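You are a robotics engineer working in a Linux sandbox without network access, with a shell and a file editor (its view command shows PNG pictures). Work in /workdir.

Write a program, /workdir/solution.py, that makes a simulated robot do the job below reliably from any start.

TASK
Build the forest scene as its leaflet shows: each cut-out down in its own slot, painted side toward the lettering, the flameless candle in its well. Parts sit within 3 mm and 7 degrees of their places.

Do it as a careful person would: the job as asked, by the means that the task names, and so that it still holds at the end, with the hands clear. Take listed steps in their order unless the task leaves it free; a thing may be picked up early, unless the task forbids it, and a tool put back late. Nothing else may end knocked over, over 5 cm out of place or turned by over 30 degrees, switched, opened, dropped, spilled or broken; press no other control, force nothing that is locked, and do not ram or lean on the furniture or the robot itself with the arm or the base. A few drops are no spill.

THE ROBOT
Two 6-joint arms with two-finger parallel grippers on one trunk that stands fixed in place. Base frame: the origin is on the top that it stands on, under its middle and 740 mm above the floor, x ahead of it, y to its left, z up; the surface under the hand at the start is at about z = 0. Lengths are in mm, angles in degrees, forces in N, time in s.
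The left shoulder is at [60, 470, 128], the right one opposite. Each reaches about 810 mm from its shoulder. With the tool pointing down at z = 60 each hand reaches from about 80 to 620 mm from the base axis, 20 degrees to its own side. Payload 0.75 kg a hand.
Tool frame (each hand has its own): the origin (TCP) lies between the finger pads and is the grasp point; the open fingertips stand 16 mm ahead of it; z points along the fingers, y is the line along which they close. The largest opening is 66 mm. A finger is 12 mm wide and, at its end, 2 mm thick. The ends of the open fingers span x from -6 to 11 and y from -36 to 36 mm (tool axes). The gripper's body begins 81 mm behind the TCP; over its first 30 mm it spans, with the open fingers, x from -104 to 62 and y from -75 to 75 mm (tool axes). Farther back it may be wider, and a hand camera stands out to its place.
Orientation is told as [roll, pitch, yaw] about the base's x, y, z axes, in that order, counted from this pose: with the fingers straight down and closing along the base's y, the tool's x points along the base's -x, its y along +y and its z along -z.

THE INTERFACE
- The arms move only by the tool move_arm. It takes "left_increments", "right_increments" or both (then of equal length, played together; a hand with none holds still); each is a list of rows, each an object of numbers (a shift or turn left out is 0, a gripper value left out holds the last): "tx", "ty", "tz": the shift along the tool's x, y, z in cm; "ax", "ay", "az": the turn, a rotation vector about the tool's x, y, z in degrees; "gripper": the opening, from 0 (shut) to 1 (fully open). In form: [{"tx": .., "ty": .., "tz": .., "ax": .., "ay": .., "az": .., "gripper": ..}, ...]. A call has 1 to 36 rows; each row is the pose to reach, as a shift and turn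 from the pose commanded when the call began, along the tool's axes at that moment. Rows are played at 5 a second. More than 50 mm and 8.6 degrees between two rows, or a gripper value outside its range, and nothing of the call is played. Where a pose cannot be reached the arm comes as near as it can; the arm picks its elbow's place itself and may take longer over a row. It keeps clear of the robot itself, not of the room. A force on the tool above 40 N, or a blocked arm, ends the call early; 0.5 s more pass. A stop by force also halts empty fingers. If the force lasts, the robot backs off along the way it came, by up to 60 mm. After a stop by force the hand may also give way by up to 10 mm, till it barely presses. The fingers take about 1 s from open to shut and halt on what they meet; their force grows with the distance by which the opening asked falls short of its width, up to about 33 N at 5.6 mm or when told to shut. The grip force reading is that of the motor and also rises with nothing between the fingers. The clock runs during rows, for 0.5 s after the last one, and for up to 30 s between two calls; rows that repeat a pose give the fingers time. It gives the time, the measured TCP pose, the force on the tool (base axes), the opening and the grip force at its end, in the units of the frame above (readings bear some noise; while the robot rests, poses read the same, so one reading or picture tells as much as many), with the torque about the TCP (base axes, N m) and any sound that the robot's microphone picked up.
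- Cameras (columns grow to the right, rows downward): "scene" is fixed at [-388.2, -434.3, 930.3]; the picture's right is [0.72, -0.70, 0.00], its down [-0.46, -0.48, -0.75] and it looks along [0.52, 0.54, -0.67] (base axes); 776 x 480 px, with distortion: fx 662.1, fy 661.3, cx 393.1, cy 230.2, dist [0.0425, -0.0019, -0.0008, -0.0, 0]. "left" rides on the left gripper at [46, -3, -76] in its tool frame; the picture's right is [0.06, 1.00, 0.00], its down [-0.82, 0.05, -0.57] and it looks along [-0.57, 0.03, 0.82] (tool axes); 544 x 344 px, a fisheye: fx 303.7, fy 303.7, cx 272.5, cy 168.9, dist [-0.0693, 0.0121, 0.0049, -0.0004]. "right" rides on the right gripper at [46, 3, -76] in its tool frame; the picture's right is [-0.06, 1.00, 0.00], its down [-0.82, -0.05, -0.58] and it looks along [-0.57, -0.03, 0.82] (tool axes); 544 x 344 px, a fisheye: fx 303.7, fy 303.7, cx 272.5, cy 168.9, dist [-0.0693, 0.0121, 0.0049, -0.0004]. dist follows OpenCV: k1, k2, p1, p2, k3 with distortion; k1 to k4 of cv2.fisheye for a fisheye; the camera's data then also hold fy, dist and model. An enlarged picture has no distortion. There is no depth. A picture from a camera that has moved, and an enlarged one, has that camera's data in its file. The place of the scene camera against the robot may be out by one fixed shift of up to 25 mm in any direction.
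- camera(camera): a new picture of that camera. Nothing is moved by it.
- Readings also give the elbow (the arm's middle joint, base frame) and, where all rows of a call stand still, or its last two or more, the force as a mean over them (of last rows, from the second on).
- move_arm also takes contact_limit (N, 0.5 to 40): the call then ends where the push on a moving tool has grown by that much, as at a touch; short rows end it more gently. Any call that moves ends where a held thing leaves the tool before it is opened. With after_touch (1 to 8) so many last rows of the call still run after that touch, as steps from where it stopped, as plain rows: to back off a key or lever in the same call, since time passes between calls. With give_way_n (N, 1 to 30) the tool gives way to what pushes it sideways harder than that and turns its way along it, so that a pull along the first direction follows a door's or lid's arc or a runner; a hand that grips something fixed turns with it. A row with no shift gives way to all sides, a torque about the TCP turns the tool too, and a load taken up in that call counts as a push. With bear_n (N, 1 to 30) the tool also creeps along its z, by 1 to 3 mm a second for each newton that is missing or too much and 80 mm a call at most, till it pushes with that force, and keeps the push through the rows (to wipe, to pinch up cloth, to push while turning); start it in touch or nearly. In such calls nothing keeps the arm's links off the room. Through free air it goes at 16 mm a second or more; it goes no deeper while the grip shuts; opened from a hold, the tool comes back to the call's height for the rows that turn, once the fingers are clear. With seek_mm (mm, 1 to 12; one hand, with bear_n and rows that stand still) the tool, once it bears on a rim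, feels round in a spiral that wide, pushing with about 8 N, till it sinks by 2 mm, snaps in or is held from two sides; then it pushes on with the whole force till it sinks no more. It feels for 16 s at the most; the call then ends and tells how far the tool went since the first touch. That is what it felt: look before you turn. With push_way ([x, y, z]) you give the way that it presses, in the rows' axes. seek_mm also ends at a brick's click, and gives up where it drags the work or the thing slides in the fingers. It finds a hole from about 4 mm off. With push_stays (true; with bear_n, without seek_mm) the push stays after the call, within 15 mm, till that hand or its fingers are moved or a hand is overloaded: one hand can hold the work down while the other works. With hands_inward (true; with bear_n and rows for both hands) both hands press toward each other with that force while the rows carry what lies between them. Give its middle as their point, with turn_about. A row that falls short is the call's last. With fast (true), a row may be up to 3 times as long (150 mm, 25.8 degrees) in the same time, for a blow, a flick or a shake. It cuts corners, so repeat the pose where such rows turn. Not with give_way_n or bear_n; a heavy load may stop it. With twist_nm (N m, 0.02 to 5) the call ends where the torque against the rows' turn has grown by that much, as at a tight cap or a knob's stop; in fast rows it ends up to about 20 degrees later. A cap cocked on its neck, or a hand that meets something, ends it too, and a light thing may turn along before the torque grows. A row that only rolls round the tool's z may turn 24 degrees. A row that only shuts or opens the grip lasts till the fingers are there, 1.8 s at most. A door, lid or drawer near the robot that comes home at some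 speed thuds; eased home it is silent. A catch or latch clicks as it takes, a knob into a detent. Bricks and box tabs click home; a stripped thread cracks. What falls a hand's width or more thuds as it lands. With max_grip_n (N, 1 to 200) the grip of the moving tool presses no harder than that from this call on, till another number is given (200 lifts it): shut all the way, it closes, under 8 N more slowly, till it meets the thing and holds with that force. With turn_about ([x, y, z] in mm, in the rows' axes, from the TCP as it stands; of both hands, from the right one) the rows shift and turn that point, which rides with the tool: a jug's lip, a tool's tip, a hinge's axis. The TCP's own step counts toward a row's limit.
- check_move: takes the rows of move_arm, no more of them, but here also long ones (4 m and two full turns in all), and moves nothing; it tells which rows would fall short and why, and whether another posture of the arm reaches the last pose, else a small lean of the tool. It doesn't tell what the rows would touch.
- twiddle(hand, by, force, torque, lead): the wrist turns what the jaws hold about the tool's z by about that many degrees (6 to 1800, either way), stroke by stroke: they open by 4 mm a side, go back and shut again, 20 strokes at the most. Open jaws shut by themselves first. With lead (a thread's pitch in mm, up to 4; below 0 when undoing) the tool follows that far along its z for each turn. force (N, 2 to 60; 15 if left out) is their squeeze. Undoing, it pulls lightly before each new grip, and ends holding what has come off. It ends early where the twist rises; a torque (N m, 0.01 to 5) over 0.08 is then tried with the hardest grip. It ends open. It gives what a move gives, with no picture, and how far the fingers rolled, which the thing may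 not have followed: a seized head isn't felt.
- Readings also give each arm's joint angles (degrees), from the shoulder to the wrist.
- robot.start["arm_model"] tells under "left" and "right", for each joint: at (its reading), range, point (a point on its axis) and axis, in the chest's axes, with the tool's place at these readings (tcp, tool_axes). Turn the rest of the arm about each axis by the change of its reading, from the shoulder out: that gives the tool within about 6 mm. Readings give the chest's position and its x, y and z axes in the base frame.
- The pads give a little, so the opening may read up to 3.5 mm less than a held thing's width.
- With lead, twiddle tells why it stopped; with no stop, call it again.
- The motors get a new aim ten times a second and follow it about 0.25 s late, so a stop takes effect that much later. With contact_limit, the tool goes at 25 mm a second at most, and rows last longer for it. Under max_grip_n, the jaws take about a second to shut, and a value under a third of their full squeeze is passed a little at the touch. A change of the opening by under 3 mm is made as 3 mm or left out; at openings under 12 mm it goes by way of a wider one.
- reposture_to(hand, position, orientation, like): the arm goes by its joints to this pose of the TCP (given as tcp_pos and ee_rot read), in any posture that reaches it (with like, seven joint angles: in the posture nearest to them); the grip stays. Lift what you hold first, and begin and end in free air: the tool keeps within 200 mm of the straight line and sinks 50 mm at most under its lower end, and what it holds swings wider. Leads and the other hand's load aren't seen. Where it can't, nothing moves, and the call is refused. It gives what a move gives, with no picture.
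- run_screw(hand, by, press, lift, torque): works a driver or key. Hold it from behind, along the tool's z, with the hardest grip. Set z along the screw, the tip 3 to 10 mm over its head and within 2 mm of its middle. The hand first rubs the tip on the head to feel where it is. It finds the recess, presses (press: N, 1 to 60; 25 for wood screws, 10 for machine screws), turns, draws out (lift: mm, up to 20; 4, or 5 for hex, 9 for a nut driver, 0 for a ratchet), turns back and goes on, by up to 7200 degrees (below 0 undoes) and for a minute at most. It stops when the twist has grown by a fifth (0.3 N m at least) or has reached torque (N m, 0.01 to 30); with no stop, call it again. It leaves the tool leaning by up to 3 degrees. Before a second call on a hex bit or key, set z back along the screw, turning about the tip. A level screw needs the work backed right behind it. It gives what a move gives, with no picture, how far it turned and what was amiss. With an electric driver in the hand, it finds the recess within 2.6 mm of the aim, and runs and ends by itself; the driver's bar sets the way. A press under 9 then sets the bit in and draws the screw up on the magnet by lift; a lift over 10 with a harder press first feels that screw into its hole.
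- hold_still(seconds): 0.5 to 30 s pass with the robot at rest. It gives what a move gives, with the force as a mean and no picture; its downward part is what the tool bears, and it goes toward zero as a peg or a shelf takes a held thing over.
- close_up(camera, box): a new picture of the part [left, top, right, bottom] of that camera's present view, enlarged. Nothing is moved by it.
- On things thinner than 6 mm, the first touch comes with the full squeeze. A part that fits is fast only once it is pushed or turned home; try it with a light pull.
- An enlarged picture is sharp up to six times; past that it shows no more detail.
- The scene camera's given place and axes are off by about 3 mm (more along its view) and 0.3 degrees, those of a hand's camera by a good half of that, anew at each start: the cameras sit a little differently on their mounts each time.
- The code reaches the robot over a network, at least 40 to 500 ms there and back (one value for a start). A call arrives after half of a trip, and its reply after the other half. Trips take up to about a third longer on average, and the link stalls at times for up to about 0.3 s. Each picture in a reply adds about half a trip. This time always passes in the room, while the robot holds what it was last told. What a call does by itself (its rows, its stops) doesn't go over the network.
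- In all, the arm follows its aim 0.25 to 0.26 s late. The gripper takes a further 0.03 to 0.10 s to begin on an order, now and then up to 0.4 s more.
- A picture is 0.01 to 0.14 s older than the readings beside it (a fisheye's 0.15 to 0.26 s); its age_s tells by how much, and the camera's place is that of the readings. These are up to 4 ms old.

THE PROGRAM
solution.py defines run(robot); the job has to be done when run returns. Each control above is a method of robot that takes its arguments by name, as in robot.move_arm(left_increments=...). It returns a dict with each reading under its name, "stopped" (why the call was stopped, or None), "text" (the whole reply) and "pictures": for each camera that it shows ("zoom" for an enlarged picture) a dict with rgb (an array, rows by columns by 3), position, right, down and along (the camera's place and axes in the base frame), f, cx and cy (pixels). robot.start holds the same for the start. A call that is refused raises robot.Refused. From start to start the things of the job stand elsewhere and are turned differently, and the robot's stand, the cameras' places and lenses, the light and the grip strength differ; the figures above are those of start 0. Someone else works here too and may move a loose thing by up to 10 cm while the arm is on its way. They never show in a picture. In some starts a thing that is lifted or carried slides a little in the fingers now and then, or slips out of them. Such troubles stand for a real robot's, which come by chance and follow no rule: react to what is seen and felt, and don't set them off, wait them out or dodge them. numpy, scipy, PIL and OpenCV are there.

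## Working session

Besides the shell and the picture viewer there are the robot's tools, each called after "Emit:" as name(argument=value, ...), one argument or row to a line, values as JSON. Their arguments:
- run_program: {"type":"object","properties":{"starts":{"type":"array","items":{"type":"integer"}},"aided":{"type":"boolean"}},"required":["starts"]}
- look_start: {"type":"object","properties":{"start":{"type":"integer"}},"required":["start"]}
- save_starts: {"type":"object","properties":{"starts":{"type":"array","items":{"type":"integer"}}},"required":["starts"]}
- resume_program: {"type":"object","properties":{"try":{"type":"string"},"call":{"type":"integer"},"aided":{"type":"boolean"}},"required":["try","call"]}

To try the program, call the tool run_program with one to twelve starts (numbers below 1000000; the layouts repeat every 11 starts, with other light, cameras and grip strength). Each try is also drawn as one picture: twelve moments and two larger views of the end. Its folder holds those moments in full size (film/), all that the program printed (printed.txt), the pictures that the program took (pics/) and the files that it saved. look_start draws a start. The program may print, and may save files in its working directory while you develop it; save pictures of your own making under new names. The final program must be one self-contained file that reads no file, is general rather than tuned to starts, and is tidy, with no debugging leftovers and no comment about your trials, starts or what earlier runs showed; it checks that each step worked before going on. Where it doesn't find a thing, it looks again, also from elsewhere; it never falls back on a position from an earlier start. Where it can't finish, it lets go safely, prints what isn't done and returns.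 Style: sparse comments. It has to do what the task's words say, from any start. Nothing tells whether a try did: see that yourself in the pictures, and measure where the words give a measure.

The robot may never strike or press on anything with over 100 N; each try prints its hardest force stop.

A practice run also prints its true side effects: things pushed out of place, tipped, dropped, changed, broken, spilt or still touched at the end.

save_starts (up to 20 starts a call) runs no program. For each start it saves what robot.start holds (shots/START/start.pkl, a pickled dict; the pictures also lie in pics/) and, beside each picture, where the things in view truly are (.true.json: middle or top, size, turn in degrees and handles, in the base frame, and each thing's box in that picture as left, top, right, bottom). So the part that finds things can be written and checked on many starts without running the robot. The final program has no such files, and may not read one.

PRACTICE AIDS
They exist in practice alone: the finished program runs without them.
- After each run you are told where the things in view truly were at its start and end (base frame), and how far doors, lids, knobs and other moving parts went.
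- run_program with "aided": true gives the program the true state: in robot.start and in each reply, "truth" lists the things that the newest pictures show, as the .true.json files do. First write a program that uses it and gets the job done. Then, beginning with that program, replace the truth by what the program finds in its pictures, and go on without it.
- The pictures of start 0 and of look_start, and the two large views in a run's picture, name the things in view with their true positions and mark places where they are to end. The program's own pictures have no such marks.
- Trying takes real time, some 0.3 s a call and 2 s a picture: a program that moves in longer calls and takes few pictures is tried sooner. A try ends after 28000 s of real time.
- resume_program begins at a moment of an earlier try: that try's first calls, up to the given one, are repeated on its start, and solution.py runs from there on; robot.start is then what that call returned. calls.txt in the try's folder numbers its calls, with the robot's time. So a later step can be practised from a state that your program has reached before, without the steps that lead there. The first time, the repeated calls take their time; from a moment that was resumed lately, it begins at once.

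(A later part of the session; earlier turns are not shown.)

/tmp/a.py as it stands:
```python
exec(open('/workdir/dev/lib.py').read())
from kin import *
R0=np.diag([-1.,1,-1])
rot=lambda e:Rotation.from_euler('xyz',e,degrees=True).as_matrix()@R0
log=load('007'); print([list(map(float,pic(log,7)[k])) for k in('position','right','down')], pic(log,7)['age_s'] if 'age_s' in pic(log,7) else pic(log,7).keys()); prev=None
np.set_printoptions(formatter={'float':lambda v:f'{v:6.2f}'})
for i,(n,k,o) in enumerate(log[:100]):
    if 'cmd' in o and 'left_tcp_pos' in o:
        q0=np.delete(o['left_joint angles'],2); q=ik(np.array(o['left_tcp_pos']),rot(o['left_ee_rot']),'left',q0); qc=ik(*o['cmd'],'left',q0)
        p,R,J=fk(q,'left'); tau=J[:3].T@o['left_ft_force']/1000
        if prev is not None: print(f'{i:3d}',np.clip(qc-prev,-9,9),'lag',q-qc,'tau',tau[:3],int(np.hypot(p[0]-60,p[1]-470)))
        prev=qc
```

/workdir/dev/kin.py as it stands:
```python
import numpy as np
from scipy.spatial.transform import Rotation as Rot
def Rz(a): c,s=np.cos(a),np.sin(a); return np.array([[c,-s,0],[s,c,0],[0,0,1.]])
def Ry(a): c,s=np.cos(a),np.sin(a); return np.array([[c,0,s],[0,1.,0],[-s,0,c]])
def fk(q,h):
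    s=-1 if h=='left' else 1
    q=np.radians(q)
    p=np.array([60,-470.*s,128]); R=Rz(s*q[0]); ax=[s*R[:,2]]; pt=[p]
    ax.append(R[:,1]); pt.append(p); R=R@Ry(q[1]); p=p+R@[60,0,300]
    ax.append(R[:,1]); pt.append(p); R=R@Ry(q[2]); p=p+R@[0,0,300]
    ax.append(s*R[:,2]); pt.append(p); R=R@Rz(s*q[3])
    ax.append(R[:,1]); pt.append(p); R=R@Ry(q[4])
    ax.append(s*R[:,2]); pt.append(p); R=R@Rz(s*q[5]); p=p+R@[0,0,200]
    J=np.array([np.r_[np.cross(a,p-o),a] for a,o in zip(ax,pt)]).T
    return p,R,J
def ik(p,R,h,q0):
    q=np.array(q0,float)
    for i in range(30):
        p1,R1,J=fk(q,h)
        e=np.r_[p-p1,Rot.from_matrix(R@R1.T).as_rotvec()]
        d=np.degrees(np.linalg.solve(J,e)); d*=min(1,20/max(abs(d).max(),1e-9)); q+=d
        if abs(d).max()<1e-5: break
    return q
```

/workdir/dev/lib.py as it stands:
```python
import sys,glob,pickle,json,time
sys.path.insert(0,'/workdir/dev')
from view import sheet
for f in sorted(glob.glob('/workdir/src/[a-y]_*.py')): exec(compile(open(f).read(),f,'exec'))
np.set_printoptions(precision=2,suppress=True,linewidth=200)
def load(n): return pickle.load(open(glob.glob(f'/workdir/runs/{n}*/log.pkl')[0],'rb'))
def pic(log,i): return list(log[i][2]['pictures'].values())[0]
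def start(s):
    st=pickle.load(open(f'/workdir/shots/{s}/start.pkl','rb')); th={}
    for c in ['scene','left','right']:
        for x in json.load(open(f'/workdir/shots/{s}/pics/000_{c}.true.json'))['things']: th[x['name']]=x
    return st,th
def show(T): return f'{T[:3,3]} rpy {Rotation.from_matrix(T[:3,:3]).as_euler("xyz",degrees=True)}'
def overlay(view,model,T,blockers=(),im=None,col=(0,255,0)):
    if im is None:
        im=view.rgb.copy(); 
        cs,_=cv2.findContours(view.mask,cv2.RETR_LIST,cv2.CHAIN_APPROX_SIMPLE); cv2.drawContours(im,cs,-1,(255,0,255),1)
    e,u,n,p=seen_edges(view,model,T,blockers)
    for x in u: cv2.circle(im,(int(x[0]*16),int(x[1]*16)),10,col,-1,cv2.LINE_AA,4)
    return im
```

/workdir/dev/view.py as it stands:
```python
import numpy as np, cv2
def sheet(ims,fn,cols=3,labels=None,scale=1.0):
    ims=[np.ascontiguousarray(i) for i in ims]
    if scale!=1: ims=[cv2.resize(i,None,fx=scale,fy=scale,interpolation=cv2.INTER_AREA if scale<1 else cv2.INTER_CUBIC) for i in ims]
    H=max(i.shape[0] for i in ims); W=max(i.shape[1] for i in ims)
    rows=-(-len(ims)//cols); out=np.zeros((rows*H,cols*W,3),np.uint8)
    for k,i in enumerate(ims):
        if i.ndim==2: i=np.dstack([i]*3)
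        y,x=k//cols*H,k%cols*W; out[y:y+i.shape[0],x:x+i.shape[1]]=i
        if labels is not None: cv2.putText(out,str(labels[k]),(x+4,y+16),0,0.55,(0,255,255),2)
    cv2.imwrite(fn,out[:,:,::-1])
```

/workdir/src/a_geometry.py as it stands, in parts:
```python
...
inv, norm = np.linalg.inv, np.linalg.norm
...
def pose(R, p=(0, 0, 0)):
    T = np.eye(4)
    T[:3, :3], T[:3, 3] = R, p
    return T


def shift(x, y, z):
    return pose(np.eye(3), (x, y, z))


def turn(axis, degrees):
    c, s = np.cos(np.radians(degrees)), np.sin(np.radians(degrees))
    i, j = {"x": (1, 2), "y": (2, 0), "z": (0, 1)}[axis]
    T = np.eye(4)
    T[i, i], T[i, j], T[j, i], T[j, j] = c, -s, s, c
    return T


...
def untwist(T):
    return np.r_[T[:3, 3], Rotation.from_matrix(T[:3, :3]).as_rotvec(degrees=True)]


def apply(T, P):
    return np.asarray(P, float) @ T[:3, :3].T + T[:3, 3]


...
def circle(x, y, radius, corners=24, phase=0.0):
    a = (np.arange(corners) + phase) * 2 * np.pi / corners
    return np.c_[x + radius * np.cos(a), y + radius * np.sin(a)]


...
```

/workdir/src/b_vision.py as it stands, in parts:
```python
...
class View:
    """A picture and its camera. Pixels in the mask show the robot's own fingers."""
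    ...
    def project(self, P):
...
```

```bash
cd /workdir; sed -i 's/pic(log,7)/pic(log,6)/g' /tmp/a.py; python3 /tmp/a.py
```

```text
[[204.2, 54.9, 164.6], [0.9999, 0.0134, 0.0043], [0.0062, -0.6986, 0.7155]] 0.225
  2 [  9.00   9.00  -9.00   2.61  -9.00  -9.00] lag [ -0.10   0.14   0.94  -0.18   0.24   0.45] tau [ -0.16   0.91   5.12] 469
  3 [  2.53   4.01  -3.17   0.43  -2.29  -9.00] lag [ -0.24   0.34   1.01  -0.01   0.16   0.17] tau [  0.05   0.92   5.08] 492
  4 [  0.00   2.47   8.00   0.24  -9.00  -0.66] lag [ -0.21  -0.00   0.14  -0.05   0.39   0.03] tau [  0.17  -3.10  -2.85] 496
  5 [  0.21   0.60   0.21   0.05  -0.39  -0.03] lag [ -0.17   0.26   0.17  -0.07   0.22   0.03] tau [ -0.14  -0.88   0.83] 496
  7 [ -0.21   2.46   3.93   0.22  -6.79  -0.49] lag [  0.06   0.60  -0.62  -0.20   0.72   0.30] tau [  0.28  -3.12  -2.80] 499
  8 [ -0.06  -0.00   0.97   0.20  -0.72  -0.30] lag [  0.12   0.75  -0.15  -0.41   0.26   0.54] tau [ -0.32  -2.55  -3.23] 495
  9 [ -0.07  -0.14  -0.47   0.21   0.45  -0.24] lag [  0.12   0.86   0.36  -0.12  -0.14  -0.06] tau [  0.60   0.57   1.52] 495
 11 [  0.00   0.00  -0.00   0.00   0.00  -0.00] lag [  0.02   0.86   0.39   0.17  -0.16  -0.32] tau [  0.53   0.28   2.40] 495
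 14 [  0.12  -1.67  -2.62  -0.56   4.20   0.83] lag [ -0.11   2.53   0.66   0.24  -0.09  -0.49] tau [  0.85   4.33   2.84] 493
 16 [  0.00  -2.04  -3.71  -0.18   5.74   0.39] lag [ -0.15   2.51   0.95   0.20  -0.38  -0.22] tau [ -0.08   4.60   2.99] 494
 17 [ -9.00  -9.00   9.00   4.33   7.08  -9.00] lag [ -0.25   1.79  -0.47   0.00   0.28  -0.23] tau [ -0.68   0.10  -4.19] 337
 18 [ -9.00   0.32   6.43   9.00  -4.86   9.00] lag [  0.23   1.36  -0.33  -0.70   0.48   0.07] tau [ -1.44  -0.04  -4.03] 350
 20 [  9.00  -9.00   9.00   5.63  -9.00   6.75] lag [ -0.51   0.97  -0.18  -0.44   0.81  -0.21] tau [ -2.21  -0.43  -4.47] 289
 23 [ -3.05   9.00  -9.00  -7.28   9.00  -2.31] lag [  0.12  -0.13   1.09   0.11  -0.51   0.10] tau [  2.10   0.64   4.40] 378
 26 [ -0.00  -0.00   0.00   0.00  -0.00   9.00] lag [ -0.03   0.22   0.57  -0.17   0.08  -0.31] tau [ -0.37  -0.63   0.23] 379
 29 [  9.00  -5.29  -2.99  -9.00   0.05  -9.00] lag [ -0.23   1.93   0.68   0.11   0.02   0.51] tau [ -0.02   3.35   3.00] 367
 30 [  9.00  -1.76  -1.00  -8.55   0.02  -9.00] lag [ -0.05   1.93   0.35  -0.00   0.29   0.33] tau [ -0.44   3.20   2.60] 369
 31 [  0.00   8.43   9.00   0.54  -9.00  -0.99] lag [  0.03   0.15  -0.51  -0.25   0.73   0.15] tau [  0.30  -2.75  -2.68] 373
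 32 [  0.00  -0.00   0.00   0.00  -0.00   0.00] lag [ -0.11   0.21  -0.21   0.10   0.33  -0.24] tau [  0.32  -0.39   0.93] 373
 33 [ -0.00  -8.95  -9.00  -0.58   9.00   1.10] lag [  0.01   1.85   0.67   0.14  -0.02  -0.37] tau [  0.03   3.13   2.81] 369
 34 [ -9.00   9.00  -9.00   6.19  -1.58  -9.00] lag [  0.35   0.10   0.71  -0.34   0.54   0.61] tau [  0.31   1.17   5.22] 493
 35 [  0.00   0.45   2.22   0.15  -2.64  -0.40] lag [  0.08   0.15  -0.14  -0.25   0.43   0.35] tau [  0.34  -3.04  -2.88] 497
 36 [ -0.08   0.45   0.49   0.25  -0.43  -0.35] lag [  0.05  -0.03   0.34  -0.01   0.01  -0.13] tau [  0.26  -3.43  -3.35] 496
 38 [  0.08   1.65   5.11   0.31  -7.18  -0.91] lag [ -0.02   0.42  -0.68  -0.17   0.90   0.30] tau [ -0.31  -2.44  -2.42] 499
 39 [  0.02   0.18   1.03   0.17  -0.90  -0.30] lag [  0.13   0.25  -0.04  -0.28   0.22   0.43] tau [ -0.06  -2.96  -2.91] 496
 40 [ -0.15   0.17  -0.64   0.11   0.68  -0.13] lag [  0.23   0.19   0.58  -0.22  -0.46   0.21] tau [  0.41   0.36   2.66] 496
 42 [  0.00  -0.00   0.00  -0.00   0.00  -0.00] lag [  0.16   0.43   0.48   0.06   0.07   0.07] tau [  1.07   0.55   5.06] 495
 45 [  0.13  -1.65  -3.32  -0.62   4.40   1.14] lag [  0.01   2.05   0.89  -0.06  -0.24  -0.18] tau [  0.71   3.76   3.74] 495
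 47 [  0.00  -1.24  -4.89  -0.37   6.07   0.96] lag [ -0.03   2.23   1.10  -0.03  -0.13  -0.21] tau [ -0.26   4.16   2.75] 494
 48 [ -9.00  -9.00   9.00   3.25   9.00  -9.00] lag [  0.24   1.73   0.21   0.06  -0.45   0.17] tau [ -0.62   0.21  -4.18] 349
 49 [ -9.00   0.55   9.00   9.00  -9.00   9.00] lag [  0.40   1.07   0.10  -0.73  -0.08  -0.07] tau [ -1.09  -0.96  -4.08] 362
 51 [  9.00  -9.00   9.00   4.31  -9.00   6.96] lag [  0.17   1.23  -0.27  -0.69   0.10   0.48] tau [ -1.72  -0.17  -3.94] 297
 54 [  9.00   9.00  -9.00  -9.00   9.00  -9.00] lag [ -0.06  -0.00   0.83  -0.18  -0.10   0.42] tau [  0.78   1.54   5.31] 393
 55 [  4.19   9.00  -9.00  -9.00   7.74  -9.00] lag [ -0.20   0.06   0.98  -0.03  -0.46   0.32] tau [  0.26   1.67   5.45] 432
 56 [ -0.00   3.96   9.00   1.60  -9.00  -4.35] lag [ -0.10  -0.14  -0.04   0.01   0.55   0.02] tau [ -0.29  -2.75  -2.85] 435
 57 [  0.00  -0.00   0.00   0.00  -0.00   0.00] lag [ -0.09  -0.13   0.24  -0.03   0.19  -0.00] tau [  0.14  -2.27  -2.54] 434
 58 [ -0.00  -3.56  -9.00  -1.28   9.00   3.08] lag [ -0.14   2.05   0.66   0.02   0.08  -0.30] tau [  0.01   4.04   3.00] 434
 59 [  3.33   9.00  -9.00   4.21  -3.68   2.21] lag [ -0.04   0.39   0.65  -0.40   0.37   0.10] tau [  1.13   1.45   5.32] 549
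 60 [  0.00   0.35   2.31   0.28  -2.56  -0.75] lag [ -0.05   0.57  -0.59  -0.31   0.59   0.44] tau [ -0.30  -4.07  -3.84] 553
 61 [  0.05   0.03   0.94   0.31  -0.59  -0.44] lag [ -0.06   0.56  -0.63  -0.07   0.54   0.30] tau [ -0.49  -3.47  -2.87] 552
 63 [ -0.05   1.81   4.73   0.75  -6.65  -1.85] lag [  0.05   0.07  -0.03  -0.49   0.51   0.30] tau [ -0.12  -3.20  -2.73] 552
 64 [ -0.05   0.53   0.38   0.49  -0.51  -0.30] lag [  0.07   0.39  -0.33  -0.58   0.51   0.32] tau [ -0.21  -3.49  -3.31] 553
 65 [ -0.02  -0.33   0.29   0.09   0.01  -0.03] lag [  0.08   0.65  -0.43  -0.65   0.38   0.30] tau [  0.20  -2.50  -1.29] 553
 67 [ -0.00  -0.00   0.00   0.00  -0.00  -0.00] lag [  0.07   0.69  -0.49  -0.28   0.47   0.20] tau [ -0.15  -2.37  -1.97] 553
 70 [  0.07  -1.37  -3.61  -1.21   4.45   1.61] lag [ -0.08   2.01   0.24  -0.05   0.27  -0.15] tau [  0.32   4.09   4.71] 551
 72 [  0.00  -1.02  -5.05  -0.71   5.86   1.75] lag [ -0.08   2.95   0.21  -0.12   0.38  -0.09] tau [  0.03   4.62   2.92] 552
 73 [ -9.00  -9.00   9.00   3.52   5.19  -9.00] lag [  0.11   1.57   0.14  -0.15  -0.27  -0.05] tau [ -0.11   0.29  -3.74] 335
 74 [ -9.00  -2.05   9.00   9.00  -9.00   9.00] lag [  0.13   1.77  -0.55  -0.55   0.61  -0.31] tau [ -1.32   0.06  -4.18] 348
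 76 [  9.00  -9.00   9.00   0.64  -9.00   9.00] lag [ -0.42   1.09  -0.38  -0.44   0.86  -0.04] tau [ -1.71  -0.38  -3.82] 283
 79 [ -2.50   9.00  -9.00  -9.00   9.00  -9.00] lag [  0.08   0.34   0.33  -0.19  -0.02   0.27] tau [  1.17   1.45   5.10] 351
 80 [ -0.69   5.81  -9.00  -4.85   6.69  -9.00] lag [  0.19   0.01   1.05  -0.04  -0.24   0.21] tau [  1.12   1.62   5.11] 366
 81 [ -0.00   6.13   9.00   4.17  -9.00  -8.95] lag [ -0.27  -0.31  -0.18   0.26   0.55  -0.37] tau [ -0.01  -2.99  -3.03] 372
 82 [  0.00   0.00   0.00  -0.00   0.00   0.00] lag [ -0.16  -0.07   0.10  -0.19   0.23  -0.26] tau [ -0.35  -1.75  -1.42] 371
 83 [  0.00  -5.34  -9.00  -3.49   9.00   6.93] lag [ -0.07   1.96   0.65   0.23  -0.19  -0.33] tau [  0.22   3.04   2.55] 370
 84 [  4.28  -9.00   9.00  -9.00   9.00   9.00] lag [ -0.08   0.95  -0.41   0.15   0.22  -0.07] tau [ -0.32  -0.05  -3.44] 186
 85 [  0.00   4.18   9.00  -0.00  -9.00   0.00] lag [  0.11  -0.36  -0.20  -0.03   0.57   0.21] tau [  0.28  -1.46  -2.38] 185
 86 [ -0.11   0.96   0.55   0.03  -0.57  -0.21] lag [  0.13  -0.37  -0.15   0.02   0.40   0.29] tau [  0.10  -1.41  -2.34] 184
 88 [  0.11   4.95   5.21  -0.03  -9.00   0.21] lag [  0.04  -0.29  -0.51   0.05   0.76   0.04] tau [ -0.12  -1.43  -2.08] 188
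 89 [ -0.04   0.89   0.86  -0.05  -0.76  -0.04] lag [ -0.14  -0.20  -0.21   0.02   0.15  -0.11] tau [  0.22  -1.54  -2.21] 184
 90 [  0.18  -0.09  -0.30   0.03   0.61   0.14] lag [ -0.25  -0.12   0.07   0.04   0.15  -0.31] tau [ -0.51   0.15   0.86] 182
 92 [  0.00   0.00   0.00   0.00  -0.00   0.00] lag [ -0.14  -0.14   0.09   0.04   0.15  -0.20] tau [ -0.41  -0.36  -1.18] 182
 95 [ -0.14  -4.41  -3.61   0.02   6.80  -0.11] lag [  0.24   1.09   0.85  -0.03  -0.35  -0.05] tau [  0.17   1.80   2.38] 182
 97 [  0.00  -3.71  -4.87   0.00   8.58   0.00] lag [ -0.13   1.30   0.91  -0.01  -0.61  -0.05] tau [ -0.34   1.70   2.05] 183
 98 [  9.00   9.00  -9.00  -0.00   9.00   9.00] lag [ -0.10   0.12   0.71  -0.05  -0.04   0.03] tau [ -0.33   1.32   4.85] 352
 99 [ -9.00   3.38   2.93   9.00  -1.86   9.00] lag [  0.22   0.46  -0.48  -0.72   0.32   0.01] tau [  0.19  -1.31  -0.52] 377
```

```bash
cd /workdir; cat > src/c_arm.py <<'E'


# ---------------------------------------------------------------- the arms

LINKS = [shift(0, 0, 0), shift(60, 0, 300), shift(0, 0, 300), shift(0, 0, 0), shift(0, 0, 0), shift(0, 0, 200)]
LIMITS = np.array([[-170, -100, 14, -120, 12, -168], [170, 64, 168, 120, 121, 168]])
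DOWN = np.diag([-1.0, 1, -1, 1])


class Chain:
    """An arm's kinematics; sign is -1 for the left arm and 1 for the right."""

    def __init__(self, sign):
        self.signs = np.array([sign, 1, 1, sign, 1, sign])
        self.shoulder = np.array([60.0, -470 * sign, 128])

    def frames(self, q):
        T, out = shift(*self.shoulder), []
        for axis, angle, link in zip("zyyzyz", q * self.signs, LINKS):
            T = T @ turn(axis, angle)
            out.append(T)
            T = T @ link
        return out + [T]

    def tool(self, q):
        return self.frames(q)[-1]

    def jacobian(self, q):
        """The tool's twist in its own axes for a degree of each joint."""
        *joints, tool = self.frames(q)
        joints = inv(tool) @ np.array(joints)
        axes = joints[range(6), :3, [2, 1, 1, 2, 1, 2]] * self.signs[:, None]
        return np.c_[np.radians(np.cross(joints[:, :3, 3], axes)), axes].T

    def joints(self, T):
        """The elbow-up posture for a pose of the tool; far poses give a stretched arm."""
        x, y, z = apply(T, (0, 0, -200)) - self.shoulder
        upper, bend, far = np.hypot(60, 300), np.arctan2(60, 300), norm((x, y, z))
        elbow = np.arccos(np.clip((far ** 2 - upper ** 2 - 300 ** 2) / (600 * upper), -1, 1))
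        lift = np.arctan2(np.hypot(x, y), z) - np.arctan2(300 * np.sin(elbow), upper + 300 * np.cos(elbow))
        q = np.degrees([np.arctan2(y, x), lift - bend, elbow + bend])
        W = inv(turn("z", q[0]) @ turn("y", q[1] + q[2])) @ T
        wrist = np.degrees([np.arctan2(W[1, 2], W[0, 2]), np.arccos(np.clip(W[2, 2], -1, 1)),
                            np.arctan2(W[2, 1], -W[2, 0])])
        return np.r_[q, wrist] * self.signs
E
cat > dev/exp_fric.py <<'E'
import pickle
def run(robot):
    C=Chain(-1); out=[]
    T=shift(200,220,160)@turn('z',-60)@DOWN
    o=robot.reposture_to(hand='left',position=[200,220,160],orientation=[0,0,-60])
    st={'T':T,'q':C.joints(T)}
    def rd(o): return C.joints(pose(Rotation.from_euler('xyz',o['left_ee_rot'],degrees=True).as_matrix(),o['left_tcp_pos'])@DOWN)
    def go(tag,qs,**k):
        rows=[dict(zip(['tx','ty','tz','ax','ay','az'],map(float,untwist(inv(st['T'])@C.tool(q))*[.1,.1,.1,1,1,1]))) for q in qs]
        o=robot.move_arm(left_increments=rows,**k); st['q']=qs[-1]; st['T']=C.tool(qs[-1])
        out.append((tag,qs[-1],rd(o),o['left_ft_force'],o['time_s']))
        print(tag,np.round(qs[-1]-q0,2),np.round(rd(o)-qs[-1],2),o['left_ft_force'],o['time_s'])
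    np.set_printoptions(formatter={'float':lambda v:f'{v:6.2f}'},linewidth=200)
    q0=st['q'].copy(); print(q0,rd(o)-q0,o['left_joint angles'])
    go('still',[q0]); go('still',[q0]*10)
    for s in (1,-1):
        for i in range(24): go('ramp',[st['q']+s*0.15])
    rng=np.random.default_rng(0)
    for amp in (1.5,.8):
        for i in range(8):
            q=q0+rng.uniform(-3,3,6); go('jump',[(q+st['q'])/2,q])
            go('dither',[q+amp*(1-k/8)*(-1)**k for k in range(9)])
    for i in range(6):
        q=q0+rng.uniform(-3,3,6); go('jump',[(q+st['q'])/2,q])
        for k in range(3): go('wait',[q]*8)
    pickle.dump(out,open('out.pkl','wb'))
E
cat src/a_geometry.py src/c_arm.py dev/exp_fric.py > solution.py
```

```text
(no output)
```

Emit:
run_program(
  starts=[4],
  aided=true,
)

```text
start 4: the program crashed; ended at 53 s after 53 calls; force stops 0; side effects: none; picture: runs/008_start4/film.png
truly, at the start (base frame, mm): slotted scene base middle [177.0, 212.0, 15.0], turned -38.0 degrees; mountain cut-out middle [375.0, 400.0, 77.0], turned -90.0 degrees; forest cut-out middle [375.0, 0.0, 58.0], turned -90.0 degrees; fir cut-out middle [290.0, 30.0, 59.0], turned -90.0 degrees; cabin cut-out middle [290.0, 415.0, 45.0], turned -90.0 degrees; moose cut-out middle [205.0, -22.0, 41.0], turned -90.0 degrees; bear cut-out middle [205.0, 372.0, 30.0], turned -90.0 degrees; flameless candle middle [347.0, 166.0, 23.0], turned -108.0 degrees; brass thumb nut middle [250.0, -441.0, 124.0], turned -69.0 degrees; clamping flange middle [250.0, -441.0, 109.0], turned -90.0 degrees; tan bristle ring middle [250.0, -440.0, 94.0], turned -90.0 degrees; buff middle [250.0, -440.0, 76.0], turned -90.0 degrees; black bristle ring middle [250.0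, -441.0, 58.0], turned -90.0 degrees; black bristle ring middle [250.0, -441.0, 40.0], turned -90.0 degrees; brushroll stand middle [250.0, -441.0, 65.0], turned -90.0 degrees; brushroll leaflet middle [544.0, -300.0, 133.0], turned -90.0 degrees
truly, at the end (base frame, mm): slotted scene base middle [177.0, 212.0, 15.0], turned -38.0 degrees; mountain cut-out middle [375.0, 400.0, 77.0], turned -90.0 degrees; forest cut-out middle [375.0, 0.0, 58.0], turned -90.0 degrees; fir cut-out middle [290.0, 30.0, 59.0], turned -90.0 degrees; cabin cut-out middle [290.0, 415.0, 45.0], turned -90.0 degrees; moose cut-out middle [205.0, -22.0, 41.0], turned -90.0 degrees; bear cut-out middle [205.0, 372.0, 30.0], turned -90.0 degrees; flameless candle middle [347.0, 166.0, 23.0], turned -108.0 degrees; brass thumb nut middle [250.0, -441.0, 124.0], turned -69.0 degrees; clamping flange middle [250.0, -441.0, 109.0], turned -90.0 degrees; tan bristle ring middle [250.0, -440.0, 94.0], turned -90.0 degrees; buff middle [250.0, -440.0, 76.0], turned -90.0 degrees; black bristle ring middle [250.0, -441.0, 58.0], turned -90.0 degrees; black bristle ring middle [250.0, -441.0, 40.0], turned -90.0 degrees; brushroll stand middle [250.0, -441.0, 65.0], turned -90.0 degrees; brushroll leaflet middle [544.0, -300.0, 133.0], turned -90.0 degrees
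  1.95   1.95] [  0.07   1.49   0.86  -0.04   0.32   0.04] [-0.5, -0.4, -7.8] 39.0
ramp [  1.80   1.80   1.80   1.80   1.80   1.80] [ -0.08   1.57   0.82   0.05   0.14  -0.00] [-1.8, -0.3, -7.5] 39.9
ramp [  1.65   1.65   1.65   1.65   1.65   1.65] [ -0.09   1.71   0.65   0.16   0.21  -0.00] [-0.7, -1.3, -7.3] 40.8
ramp [  1.50   1.50   1.50   1.50   1.50   1.50] [ -0.02   1.84   0.49   0.17   0.32   0.00] [0.2, 0.7, -7.1] 41.9
ramp [  1.35   1.35   1.35   1.35   1.35   1.35] [  0.12   1.71   0.59   0.19   0.29   0.17] [-0.9, -1.2, -6.7] 42.8
ramp [  1.20   1.20   1.20   1.20   1.20   1.20] [  0.02   1.77   0.60   0.29   0.18   0.07] [0.0, -2.0, -5.0] 43.7
ramp [  1.05   1.05   1.05   1.05   1.05   1.05] [  0.10   1.84   0.43   0.10   0.15   0.23] [-1.5, -0.1, -7.9] 44.7
ramp [  0.90   0.90   0.90   0.90   0.90   0.90] [  0.24   1.88   0.51  -0.07   0.29   0.34] [-0.2, -0.6, -7.2] 45.7
ramp [  0.75   0.75   0.75   0.75   0.75   0.75] [  0.07   1.64   0.66   0.13   0.22   0.16] [-1.0, -0.8, -6.6] 46.6
ramp [  0.60   0.60   0.60   0.60   0.60   0.60] [ -0.08   1.63   0.72   0.25   0.23   0.12] [-1.5, -1.1, -6.5] 47.5
ramp [  0.45   0.45   0.45   0.45   0.45   0.45] [  0.06   1.63   0.66   0.17   0.35   0.11] [0.3, -1.6, -6.4] 48.5
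ramp [  0.30   0.30   0.30   0.30   0.30   0.30] [  0.21   1.56   0.82  -0.02   0.11   0.04] [1.0, -1.6, -4.8] 49.5
ramp [  0.15   0.15   0.15   0.15   0.15   0.15] [  0.02   1.55   0.86   0.10   0.14  -0.14] [0.0, -1.4, -6.0] 50.5
ramp [  0.00   0.00   0.00   0.00   0.00   0.00] [  0.06   1.67   0.75   0.03   0.18  -0.14] [-0.2, -0.9, -7.8] 51.5
jump [  0.82  -1.38  -2.75  -2.90   1.88   2.48] [ -0.06   1.45   0.80   0.13   0.03  -0.12] [1.6, -0.3, -9.6] 52.6
Traceback (most recent call last):
  File "solution.py", line 319, in run
    go('dither',[q+amp*(1-k/8)*(-1)**k for k in range(9)])
    ~~^^^^^^^^^^^^^^^^^^^^^^^^^^^^^^^^^^^^^^^^^^^^^^^^^^^^
  File "solution.py", line 307, in go
    o=robot.move_arm(left_increments=rows,**k); st['q']=qs[-1]; st['T']=C.tool(qs[-1])
Refused: row 2 steps farther than a row can; nothing moved
```

```bash
cd /workdir; head -42 runs/008_start4/printed.txt; sed -i 's/for amp in (1.5,.8)/for amp in (np.array([1.2,2.4,-2,1.2,-1.2,1.2]),np.array([.6,1.4,-1.1,.6,-.6,.6]))/; s/for s in (1,-1):/for s in ():/' dev/exp_fric.py;  cat src/a_geometry.py src/c_arm.py dev/exp_fric.py > solution.py
```

```text
[ 60.75 -12.10 116.36  -0.00  75.74   0.75] [ -0.47   1.51  -0.14   0.13   0.34   0.00] [60.3, -10.5, 0.0, 116.2, 0.1, 76.1, 0.7]
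still [  0.00   0.00   0.00   0.00   0.00   0.00] [ -0.39   1.49  -0.11   0.13   0.32  -0.02] [7.0, -11.8, 3.0] 2.9
still [  0.00   0.00   0.00   0.00   0.00   0.00] [ -0.39   1.49  -0.11   0.13   0.32  -0.02] [7.0, -11.5, 2.8] 5.7
ramp [  0.15   0.15   0.15   0.15   0.15   0.15] [ -0.16   1.29  -0.05  -0.02   0.01  -0.19] [5.7, -7.6, 2.3] 6.6
ramp [  0.30   0.30   0.30   0.30   0.30   0.30] [ -0.14   1.21  -0.25  -0.17   0.03  -0.28] [4.6, -5.2, -0.5] 7.6
ramp [  0.45   0.45   0.45   0.45   0.45   0.45] [ -0.10   1.05   0.04  -0.30  -0.15  -0.14] [6.4, -7.9, 3.9] 8.6
ramp [  0.60   0.60   0.60   0.60   0.60   0.60] [ -0.07   0.89   0.15  -0.34  -0.25  -0.24] [6.3, -8.9, 1.4] 9.5
ramp [  0.75   0.75   0.75   0.75   0.75   0.75] [ -0.04   0.74   0.09  -0.14  -0.30   0.21] [3.4, -4.6, 2.3] 10.4
ramp [  0.90   0.90   0.90   0.90   0.90   0.90] [ -0.20   0.60   0.06   0.02  -0.38  -0.02] [4.2, -5.7, 2.6] 11.4
ramp [  1.05   1.05   1.05   1.05   1.05   1.05] [ -0.02   0.39   0.04  -0.10  -0.41   0.15] [2.4, -5.6, 2.6] 12.4
ramp [  1.20   1.20   1.20   1.20   1.20   1.20] [ -0.17   0.29  -0.15  -0.14  -0.18  -0.02] [1.6, -2.1, 3.5] 13.3
ramp [  1.35   1.35   1.35   1.35   1.35   1.35] [ -0.17   0.10  -0.16  -0.17  -0.22  -0.14] [1.0, -1.8, 3.7] 14.2
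ramp [  1.50   1.50   1.50   1.50   1.50   1.50] [ -0.06  -0.04   0.06  -0.19  -0.36  -0.16] [2.7, -1.8, 3.7] 15.2
ramp [  1.65   1.65   1.65   1.65   1.65   1.65] [ -0.16  -0.23   0.14  -0.13  -0.51  -0.41] [1.5, -0.5, 4.2] 16.1
ramp [  1.80   1.80   1.80   1.80   1.80   1.80] [ -0.23   0.06   0.10  -0.19  -0.23   0.00] [-0.2, 1.6, 2.5] 17.0
ramp [  1.95   1.95   1.95   1.95   1.95   1.95] [ -0.13  -0.04   0.11  -0.20  -0.29   0.07] [3.6, -2.6, 3.6] 18.0
ramp [  2.10   2.10   2.10   2.10   2.10   2.10] [ -0.09  -0.22   0.23  -0.22  -0.40  -0.02] [1.5, -0.8, 4.3] 18.9
ramp [  2.25   2.25   2.25   2.25   2.25   2.25] [ -0.22  -0.14   0.20   0.09  -0.32  -0.14] [-0.3, 0.8, 3.7] 19.9
ramp [  2.40   2.40   2.40   2.40   2.40   2.40] [  0.10  -0.09   0.08  -0.08  -0.22   0.19] [2.1, 0.5, 4.2] 20.8
ramp [  2.55   2.55   2.55   2.55   2.55   2.55] [ -0.01  -0.23   0.28  -0.09  -0.44   0.14] [0.9, -0.6, 5.3] 21.8
ramp [  2.70   2.70   2.70   2.70   2.70   2.70] [ -0.01  -0.28   0.22   0.01  -0.50   0.09] [2.3, -0.3, 4.2] 22.7
ramp [  2.85   2.85   2.85   2.85   2.85   2.85] [  0.01  -0.36   0.13  -0.08  -0.28   0.11] [0.5, -2.4, 5.5] 23.7
ramp [  3.00   3.00   3.00   3.00   3.00   3.00] [ -0.13  -0.07   0.08  -0.18  -0.28  -0.04] [1.6, -1.4, 4.3] 24.6
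ramp [  3.15   3.15   3.15   3.15   3.15   3.15] [ -0.25  -0.22   0.14  -0.20  -0.34  -0.19] [1.2, -1.2, 4.5] 25.6
ramp [  3.30   3.30   3.30   3.30   3.30   3.30] [ -0.11   0.14   0.08  -0.24  -0.00  -0.16] [1.6, -0.3, 2.2] 26.7
ramp [  3.45   3.45   3.45   3.45   3.45   3.45] [ -0.06  -0.01   0.08  -0.24  -0.12  -0.15] [1.3, 0.3, 3.0] 27.6
ramp [  3.60   3.60   3.60   3.60   3.60   3.60] [  0.08   0.02  -0.04  -0.22  -0.21  -0.13] [2.1, -0.9, 4.1] 28.6
ramp [  3.45   3.45   3.45   3.45   3.45   3.45] [  0.19   0.25   0.12  -0.06  -0.05   0.07] [-2.2, 3.3, 1.2] 29.5
ramp [  3.30   3.30   3.30   3.30   3.30   3.30] [ -0.09   0.47   0.23   0.12   0.10  -0.21] [-2.6, 2.3, -0.2] 30.4
ramp [  3.15   3.15   3.15   3.15   3.15   3.15] [  0.08   0.59   0.41   0.16   0.15  -0.02] [-1.2, 1.1, -0.5] 31.4
ramp [  3.00   3.00   3.00   3.00   3.00   3.00] [  0.19   0.71   0.57   0.07   0.24   0.03] [-0.2, 1.2, -2.7] 32.3
ramp [  2.85   2.85   2.85   2.85   2.85   2.85] [  0.29   0.85   0.70   0.21   0.32   0.13] [-3.5, 3.3, -4.5] 33.2
ramp [  2.70   2.70   2.70   2.70   2.70   2.70] [  0.23   1.02   0.73   0.10   0.30   0.12] [-2.1, 3.4, -5.8] 34.2
ramp [  2.55   2.55   2.55   2.55   2.55   2.55] [  0.17   1.14   0.67   0.08   0.30   0.10] [-1.7, 1.9, -6.3] 35.1
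ramp [  2.40   2.40   2.40   2.40   2.40   2.40] [  0.07   1.29   0.51   0.08   0.47   0.13] [-2.4, 2.9, -5.6] 36.1
ramp [  2.25   2.25   2.25   2.25   2.25   2.25] [ -0.08   1.47   0.66   0.18   0.30   0.08] [-0.6, -0.3, -5.7] 37.1
ramp [  2.10   2.10   2.10   2.10   2.10   2.10] [ -0.06   1.44   0.78   0.18   0.18   0.13] [-1.1, -0.5, -6.9] 38.0
ramp [  1.95   1.95   1.95   1.95   1.95   1.95] [  0.07   1.49   0.86  -0.04   0.32   0.04] [-0.5, -0.4, -7.8] 39.0
ramp [  1.80   1.80   1.80   1.80   1.80   1.80] [ -0.08   1.57   0.82   0.05   0.14  -0.00] [-1.8, -0.3, -7.5] 39.9
ramp [  1.65   1.65   1.65   1.65   1.65   1.65] [ -0.09   1.71   0.65   0.16   0.21  -0.00] [-0.7, -1.3, -7.3] 40.8
ramp [  1.50   1.50   1.50   1.50   1.50   1.50] [ -0.02   1.84   0.49   0.17   0.32   0.00] [0.2, 0.7, -7.1] 41.9
ramp [  1.35   1.35   1.35   1.35   1.35   1.35] [  0.12   1.71   0.59   0.19   0.29   0.17] [-0.9, -1.2, -6.7] 42.8
```

Emit:
run_program(
  starts=[4],
  aided=true,
)

```text
start 4: the program ran to its end; ended at 114 s after 59 calls; force stops 0; side effects: none; picture: runs/009_start4/film.png
truly, at the start (base frame, mm): slotted scene base middle [177.0, 212.0, 15.0], turned -38.0 degrees; mountain cut-out middle [375.0, 400.0, 77.0], turned -90.0 degrees; forest cut-out middle [375.0, 0.0, 58.0], turned -90.0 degrees; fir cut-out middle [290.0, 30.0, 59.0], turned -90.0 degrees; cabin cut-out middle [290.0, 415.0, 45.0], turned -90.0 degrees; moose cut-out middle [205.0, -22.0, 41.0], turned -90.0 degrees; bear cut-out middle [205.0, 372.0, 30.0], turned -90.0 degrees; flameless candle middle [347.0, 166.0, 23.0], turned -108.0 degrees; brass thumb nut middle [250.0, -441.0, 124.0], turned -69.0 degrees; clamping flange middle [250.0, -441.0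, 109.0], turned -90.0 degrees; tan bristle ring middle [250.0, -440.0, 94.0], turned -90.0 degrees; buff middle [250.0, -440.0, 76.0], turned -90.0 degrees; black bristle ring middle [250.0, -441.0, 58.0], turned -90.0 degrees; black bristle ring middle [250.0, -441.0, 40.0], turned -90.0 degrees; brushroll stand middle [250.0, -441.0, 65.0], turned -90.0 degrees; brushroll leaflet middle [544.0, -300.0, 133.0], turned -90.0 degrees
truly, at the end (base frame, mm): slotted scene base middle [177.0, 212.0, 15.0], turned -38.0 degrees; mountain cut-out middle [375.0, 400.0, 77.0], turned -90.0 degrees; forest cut-out middle [375.0, 0.0, 58.0], turned -90.0 degrees; fir cut-out middle [290.0, 30.0, 59.0], turned -90.0 degrees; cabin cut-out middle [290.0, 415.0, 45.0], turned -90.0 degrees; moose cut-out middle [205.0, -22.0, 41.0], turned -90.0 degrees; bear cut-out middle [205.0, 372.0, 30.0], turned -90.0 degrees; flameless candle middle [347.0, 166.0, 23.0], turned -108.0 degrees; brass thumb nut middle [250.0, -441.0, 124.0], turned -69.0 degrees; clamping flange middle [250.0, -441.0, 109.0], turned -90.0 degrees; tan bristle ring middle [250.0, -440.0, 94.0], turned -90.0 degrees; buff middle [250.0, -440.0, 76.0], turned -90.0 degrees; black bristle ring middle [250.0, -441.0, 58.0], turned -90.0 degrees; black bristle ring middle [250.0, -441.0, 40.0], turned -90.0 degrees; brushroll stand middle [250.0, -441.0, 65.0], turned -90.0 degrees; brushroll leaflet middle [544.0, -300.0, 133.0], turned -90.0 degrees
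 0.74   0.04   0.01   0.18   0.24] [4.0, -8.1, 5.1] 70.5
wait [ -2.11   2.84   2.34   1.93  -0.12  -1.61] [  0.22   0.74   0.04   0.01   0.18   0.24] [4.0, -9.3, 4.5] 72.9
jump [  1.81   2.54  -1.40   0.23  -0.34   2.59] [ -0.10   1.04   0.61   0.14   0.45  -0.17] [-1.1, 4.2, -5.3] 74.1
wait [  1.81   2.54  -1.40   0.23  -0.34   2.59] [ -0.02   1.02   0.58   0.04   0.39  -0.06] [-1.0, 3.3, -5.0] 76.4
wait [  1.81   2.54  -1.40   0.23  -0.34   2.59] [ -0.02   1.02   0.58   0.04   0.39  -0.06] [-1.4, 4.5, -5.1] 78.7
wait [  1.81   2.54  -1.40   0.23  -0.34   2.59] [ -0.02   1.02   0.58   0.04   0.39  -0.06] [-1.2, 3.6, -6.1] 81.1
jump [ -2.76   1.39   0.69  -2.83   1.32  -2.90] [  0.11   1.95  -0.72   0.25  -0.02   0.14] [6.9, -10.2, -0.2] 82.2
wait [ -2.76   1.39   0.69  -2.83   1.32  -2.90] [  0.04   2.01  -0.72   0.13   0.12  -0.00] [6.9, -11.6, 0.6] 84.6
wait [ -2.76   1.39   0.69  -2.83   1.32  -2.90] [  0.04   2.01  -0.72   0.13   0.12  -0.00] [6.6, -13.2, -0.4] 86.9
wait [ -2.76   1.39   0.69  -2.83   1.32  -2.90] [  0.04   2.01  -0.72   0.13   0.12  -0.00] [6.7, -11.5, 0.4] 89.2
jump [  1.55   0.08   2.57  -2.60   2.05  -2.60] [ -0.32   1.55  -0.15  -0.12  -0.29  -0.07] [7.1, -11.2, 0.2] 90.4
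wait [  1.55   0.08   2.57  -2.60   2.05  -2.60] [ -0.19   1.54  -0.03  -0.12  -0.30  -0.04] [7.1, -12.7, -0.1] 92.7
wait [  1.55   0.08   2.57  -2.60   2.05  -2.60] [ -0.19   1.54  -0.03  -0.12  -0.30  -0.04] [7.0, -12.5, 0.6] 95.0
wait [  1.55   0.08   2.57  -2.60   2.05  -2.60] [ -0.19   1.54  -0.03  -0.12  -0.30  -0.04] [7.9, -11.8, 0.4] 97.4
jump [ -0.93  -0.42   2.80   0.37  -1.45  -1.55] [  0.11   1.60  -0.20  -0.13   0.67  -0.44] [5.0, -10.4, 0.4] 98.5
wait [ -0.93  -0.42   2.80   0.37  -1.45  -1.55] [  0.07   1.61  -0.21  -0.02   0.68  -0.41] [5.2, -10.2, 0.8] 100.8
wait [ -0.93  -0.42   2.80   0.37  -1.45  -1.55] [  0.07   1.61  -0.21  -0.02   0.68  -0.41] [4.9, -9.7, 1.9] 103.3
wait [ -0.93  -0.42   2.80   0.37  -1.45  -1.55] [  0.07   1.61  -0.21  -0.02   0.68  -0.41] [5.0, -10.5, 1.2] 105.6
jump [  2.33  -1.64  -2.25  -1.27   0.52   0.32] [ -0.28   1.31   0.89   0.13  -0.11  -0.30] [1.4, 0.3, -8.7] 106.7
wait [  2.33  -1.64  -2.25  -1.27   0.52   0.32] [ -0.19   1.32   0.79   0.02  -0.01  -0.29] [1.0, -0.4, -9.4] 109.0
wait [  2.33  -1.64  -2.25  -1.27   0.52   0.32] [ -0.19   1.33   0.77   0.02  -0.01  -0.28] [2.2, -0.4, -9.0] 111.4
wait [  2.33  -1.64  -2.25  -1.27   0.52   0.32] [ -0.19   1.33   0.77   0.02  -0.01  -0.28] [0.9, 0.3, -10.0] 113.7
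```

```bash
cd /workdir; head -40 runs/009_start4/printed.txt
```

```text
[ 60.75 -12.10 116.36  -0.00  75.74   0.75] [ -0.47   1.51  -0.14   0.13   0.34   0.00] [60.3, -10.5, 0.0, 116.2, 0.1, 76.1, 0.7]
still [  0.00   0.00   0.00   0.00   0.00   0.00] [ -0.39   1.49  -0.11   0.13   0.32  -0.02] [7.0, -11.8, 3.0] 2.9
still [  0.00   0.00   0.00   0.00   0.00   0.00] [ -0.39   1.49  -0.11   0.13   0.32  -0.02] [7.0, -11.5, 2.8] 5.7
jump [  0.82  -1.38  -2.75  -2.90   1.88   2.48] [ -0.20   1.38   0.77   0.34   0.12  -0.31] [1.5, 0.5, -8.5] 6.8
dither [  0.82  -1.38  -2.75  -2.90   1.88   2.48] [ -0.12   0.84   0.45   0.10   0.09  -0.17] [0.2, 1.1, -4.1] 9.3
jump [  0.64   1.38   0.26   2.61   1.90  -2.98] [  0.08   0.18  -0.17  -0.14  -0.07   0.27] [0.5, -1.7, 6.1] 10.5
dither [  0.64   1.38   0.26   2.61   1.90  -2.98] [  0.26   0.66   0.53   0.03   0.06   0.23] [-1.8, 2.1, -3.7] 13.0
jump [  2.14  -2.80   1.38  -1.95   2.18   0.25] [ -0.40   1.66  -0.19   0.42  -0.12  -0.38] [7.0, -11.0, 2.0] 14.1
dither [  2.14  -2.80   1.38  -1.95   2.18   0.25] [ -0.03   0.65   0.54  -0.07   0.29  -0.02] [-2.4, 5.2, -7.0] 16.7
jump [ -1.20  -0.46  -2.83  -2.25   1.02   0.88] [ -0.03  -0.02   0.65  -0.01   0.68  -0.32] [-7.0, 9.7, -3.9] 17.9
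dither [ -1.20  -0.46  -2.83  -2.25   1.02   0.88] [  0.03   0.81   0.27  -0.03   0.04  -0.04] [1.3, -0.5, -2.5] 20.4
jump [  0.69  -0.70   2.98   2.89   1.11   0.90] [ -0.36   1.11  -0.18  -0.14   0.08  -0.09] [5.7, -8.6, 2.9] 21.6
dither [  0.69  -0.70   2.98   2.89   1.11   0.90] [  0.46   0.78   0.50  -0.10  -0.19   0.40] [2.1, -3.6, -2.4] 24.1
jump [  1.13  -0.67  -2.19   1.33   0.15  -1.14] [ -0.00   0.72   1.11   0.01   0.27   0.45] [-0.8, 4.7, -5.1] 25.3
dither [  1.13  -0.67  -2.19   1.33   0.15  -1.14] [ -0.11   0.84   0.25   0.01   0.32  -0.16] [3.0, -5.2, 2.1] 27.8
jump [ -0.08   2.34   2.60  -0.85   0.43  -1.07] [  0.24  -0.22  -0.50   0.31   0.25   0.15] [-0.2, -1.9, 4.7] 28.9
dither [ -0.08   2.34   2.60  -0.85   0.43  -1.07] [ -0.03   1.04   0.58   0.06  -0.20  -0.05] [1.3, -2.3, -6.1] 31.5
jump [  0.57  -0.97  -0.65   2.34  -1.64   0.74] [ -0.42   1.42   0.73  -0.38   0.68  -0.51] [1.4, -0.4, -6.6] 32.6
dither [  0.57  -0.97  -0.65   2.34  -1.64   0.74] [ -0.24   0.83  -0.03   0.18   0.39  -0.19] [-0.6, 0.2, 1.1] 35.1
jump [ -2.50   2.00   1.72  -1.56   2.26  -2.65] [  0.49  -0.20  -0.12   0.16  -0.30   0.35] [-0.2, -2.5, 4.6] 36.3
dither [ -2.50   2.00   1.72  -1.56   2.26  -2.65] [  0.02   0.60   0.07   0.18   0.20   0.07] [1.8, -3.5, 0.3] 38.8
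jump [ -0.98  -2.10  -0.30   1.78  -1.62  -2.69] [  0.04   1.65   0.65  -0.51   0.54   0.31] [2.0, -0.4, -6.5] 39.9
dither [ -0.98  -2.10  -0.30   1.78  -1.62  -2.69] [ -0.08   0.90   0.41   0.07   0.06  -0.18] [-2.6, 5.5, -8.0] 42.5
jump [ -0.57  -1.81  -2.46   0.48  -1.21   1.03] [ -0.06   0.63   0.92   0.12  -0.20  -0.23] [-1.8, 4.3, -7.6] 43.6
dither [ -0.57  -1.81  -2.46   0.48  -1.21   1.03] [ -0.30   0.78   0.16   0.12   0.02  -0.37] [2.2, -6.5, 3.2] 46.1
jump [ -1.80   2.65  -0.81  -2.37   0.77   2.56] [  0.52  -0.16  -0.14   0.21  -0.19   0.17] [-0.8, -0.9, 4.2] 47.2
dither [ -1.80   2.65  -0.81  -2.37   0.77   2.56] [  0.23   0.83   0.42  -0.10   0.17   0.13] [-0.5, 0.6, -3.5] 49.8
jump [ -0.36   2.73  -0.00  -0.45   0.72   2.97] [ -0.13   0.75  -0.15  -0.22   0.20  -0.21] [5.2, -6.5, 4.9] 51.0
dither [ -0.36   2.73  -0.00  -0.45   0.72   2.97] [ -0.25   0.89   0.52   0.12  -0.03  -0.31] [0.7, 0.6, -3.3] 53.5
jump [  2.69  -0.24   1.55  -0.02   0.18   1.71] [ -0.28   1.47   0.01  -0.14   0.35   0.23] [7.2, -11.7, 1.8] 54.7
dither [  2.69  -0.24   1.55  -0.02   0.18   1.71] [ -0.02   1.02   0.27   0.02   0.03  -0.24] [2.1, -5.0, 0.6] 57.2
jump [ -0.51   1.41   1.27   2.59  -2.31   1.37] [  0.15  -0.22   0.52  -0.15   0.33  -0.12] [-4.4, 4.0, 2.4] 58.4
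dither [ -0.51   1.41   1.27   2.59  -2.31   1.37] [  0.05   0.49   0.51   0.08  -0.18  -0.11] [-2.5, 3.1, -2.5] 61.0
jump [  2.56   2.81  -2.91   2.18   2.89   2.74] [ -0.17  -0.18   1.16   0.10  -0.40  -0.11] [-4.7, 11.2, -6.0] 62.2
dither [  2.56   2.81  -2.91   2.18   2.89   2.74] [ -0.21   0.74   0.22   0.01  -0.07  -0.13] [2.5, -5.8, 0.6] 64.7
jump [ -2.11   2.84   2.34   1.93  -0.12  -1.61] [  0.23   0.74  -0.13   0.01   0.25   0.26] [4.1, -7.7, 3.3] 65.9
wait [ -2.11   2.84   2.34   1.93  -0.12  -1.61] [  0.22   0.74   0.04   0.01   0.18   0.24] [4.9, -8.4, 4.2] 68.2
wait [ -2.11   2.84   2.34   1.93  -0.12  -1.61] [  0.22   0.74   0.04   0.01   0.18   0.24] [4.0, -8.1, 5.1] 70.5
wait [ -2.11   2.84   2.34   1.93  -0.12  -1.61] [  0.22   0.74   0.04   0.01   0.18   0.24] [4.0, -9.3, 4.5] 72.9
jump [  1.81   2.54  -1.40   0.23  -0.34   2.59] [ -0.10   1.04   0.61   0.14   0.45  -0.17] [-1.1, 4.2, -5.3] 74.1
```

```bash
cd /workdir; cat > /tmp/a.py <<'E'
exec(open('/workdir/dev/lib.py').read())
V={s:View(start(s)[0]['pictures']['scene']) for s in range(11)}
def tri(obs):
    r=least_squares(lambda p:np.concatenate([V[s].project(p)-u for s,u in obs.items()]),[0,0,300.]); print(r.x,r.fun)
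tri({0:(382,385),1:(1295-776,243),2:(294,828-480),3:(1130-776,880-480),9:(1085-776,772-480),6:(382,388)})
tri({0:(252,180),2:(178,602-480),3:(962-776,550-480),9:(995-776,630-480),6:(240,242),10:(135,1142-960)})
ims=[]
for s in (0,1,4,9):
    im=V[s].rgb.copy()
    for z in range(0,900,50):
        u=V[s].project([0,0,z]); cv2.circle(im,tuple(map(int,u)),3,(0,255,0),-1)
    for y in range(-500,800,25):
      for x,z in((435,0),(560,265)):
        u=V[s].project([x,y,z]); cv2.circle(im,tuple(map(int,u)),2,(255,0,255),-1)
    ims.append(im)
sheet(ims,'/tmp/s1.png',cols=2)
log=load('004'); print([(i,k) for i,(n,k,o) in enumerate(log) if n in('camera','close_up')][:16]); cv2.imwrite('/tmp/s2.png',pic(log,19)['rgb'][...,::-1])
E
python3 /tmp/a.py
```

```text
[ 4.09  1.71 75.1 ] [ -4.42   8.07  -7.96  -1.94  -3.9    1.66   6.3  -10.5   -3.33   4.07  -0.94   3.84]
[-162.72  -11.8   575.6 ] [-11.69   2.19  -9.04  -0.35   8.96  -4.26 -10.79  -0.13   1.06   0.6   18.38   2.29]
[(1, {'camera': 'scene', 'box': [286.5691257945624, 100.63247920844226, 369.00770992778087, 183.0710633416607]}), (2, {'camera': 'scene', 'box': [398.9912661392165, 227.51756169827013, 476.7738639146218, 305.3001594736754]}), (3, {'camera': 'scene', 'box': [345.2975914235929, 234.3343752854345, 424.23487757289166, 313.27166143473323]}), (4, {'camera': 'scene', 'box': [263.77022877768655, 139.4622321109411, 312.1662539796924, 187.85825731294693]}), (5, {'camera': 'scene', 'box': [323.29825662156713, 290.51686385829566, 386.6601612180068, 353.87876845473534]}), (6, {'camera': 'scene', 'box': [235.41671838728485, 171.57067395144938, 280.48331830023403, 216.63727386439857]}), (7, {'camera': 'scene', 'box': [352.23135697499373, 209.89825952305478, 395.5833328929103, 253.25023544097127]}), (8, {'camera': 'scene',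 'box': [224.29742678497408, 198.03074202041316, 333.90645593255243, 307.6397711679915]}), (11, {'camera': 'left'}), (12, {'camera': 'left', 'box': [121.70238341976852, 0.0, 413.3845191475926, 226.73874439132194]}), (13, {'camera': 'left', 'box': [159.9098579732334, 0.0, 301.00351643007997, 96.28077830489298]}), (14, {'camera': 'left', 'box': [241.36022864392515, 0.0, 382.3870177534936, 101.2269608034281]}), (15, {'camera': 'left', 'box': [153.72090735022232, 63.08734090111436, 294.7897586941655, 204.15619224505758]}), (16, {'camera': 'left', 'box': [233.44817486086095, 67.73058522364444, 374.4501921055645, 208.73260246834803]}), (18, {'camera': 'left'}), (19, {'camera': 'left', 'box': [199.993206990693, 19.657715183494133, 335.48994330812604, 155.1544515009272]})]
```

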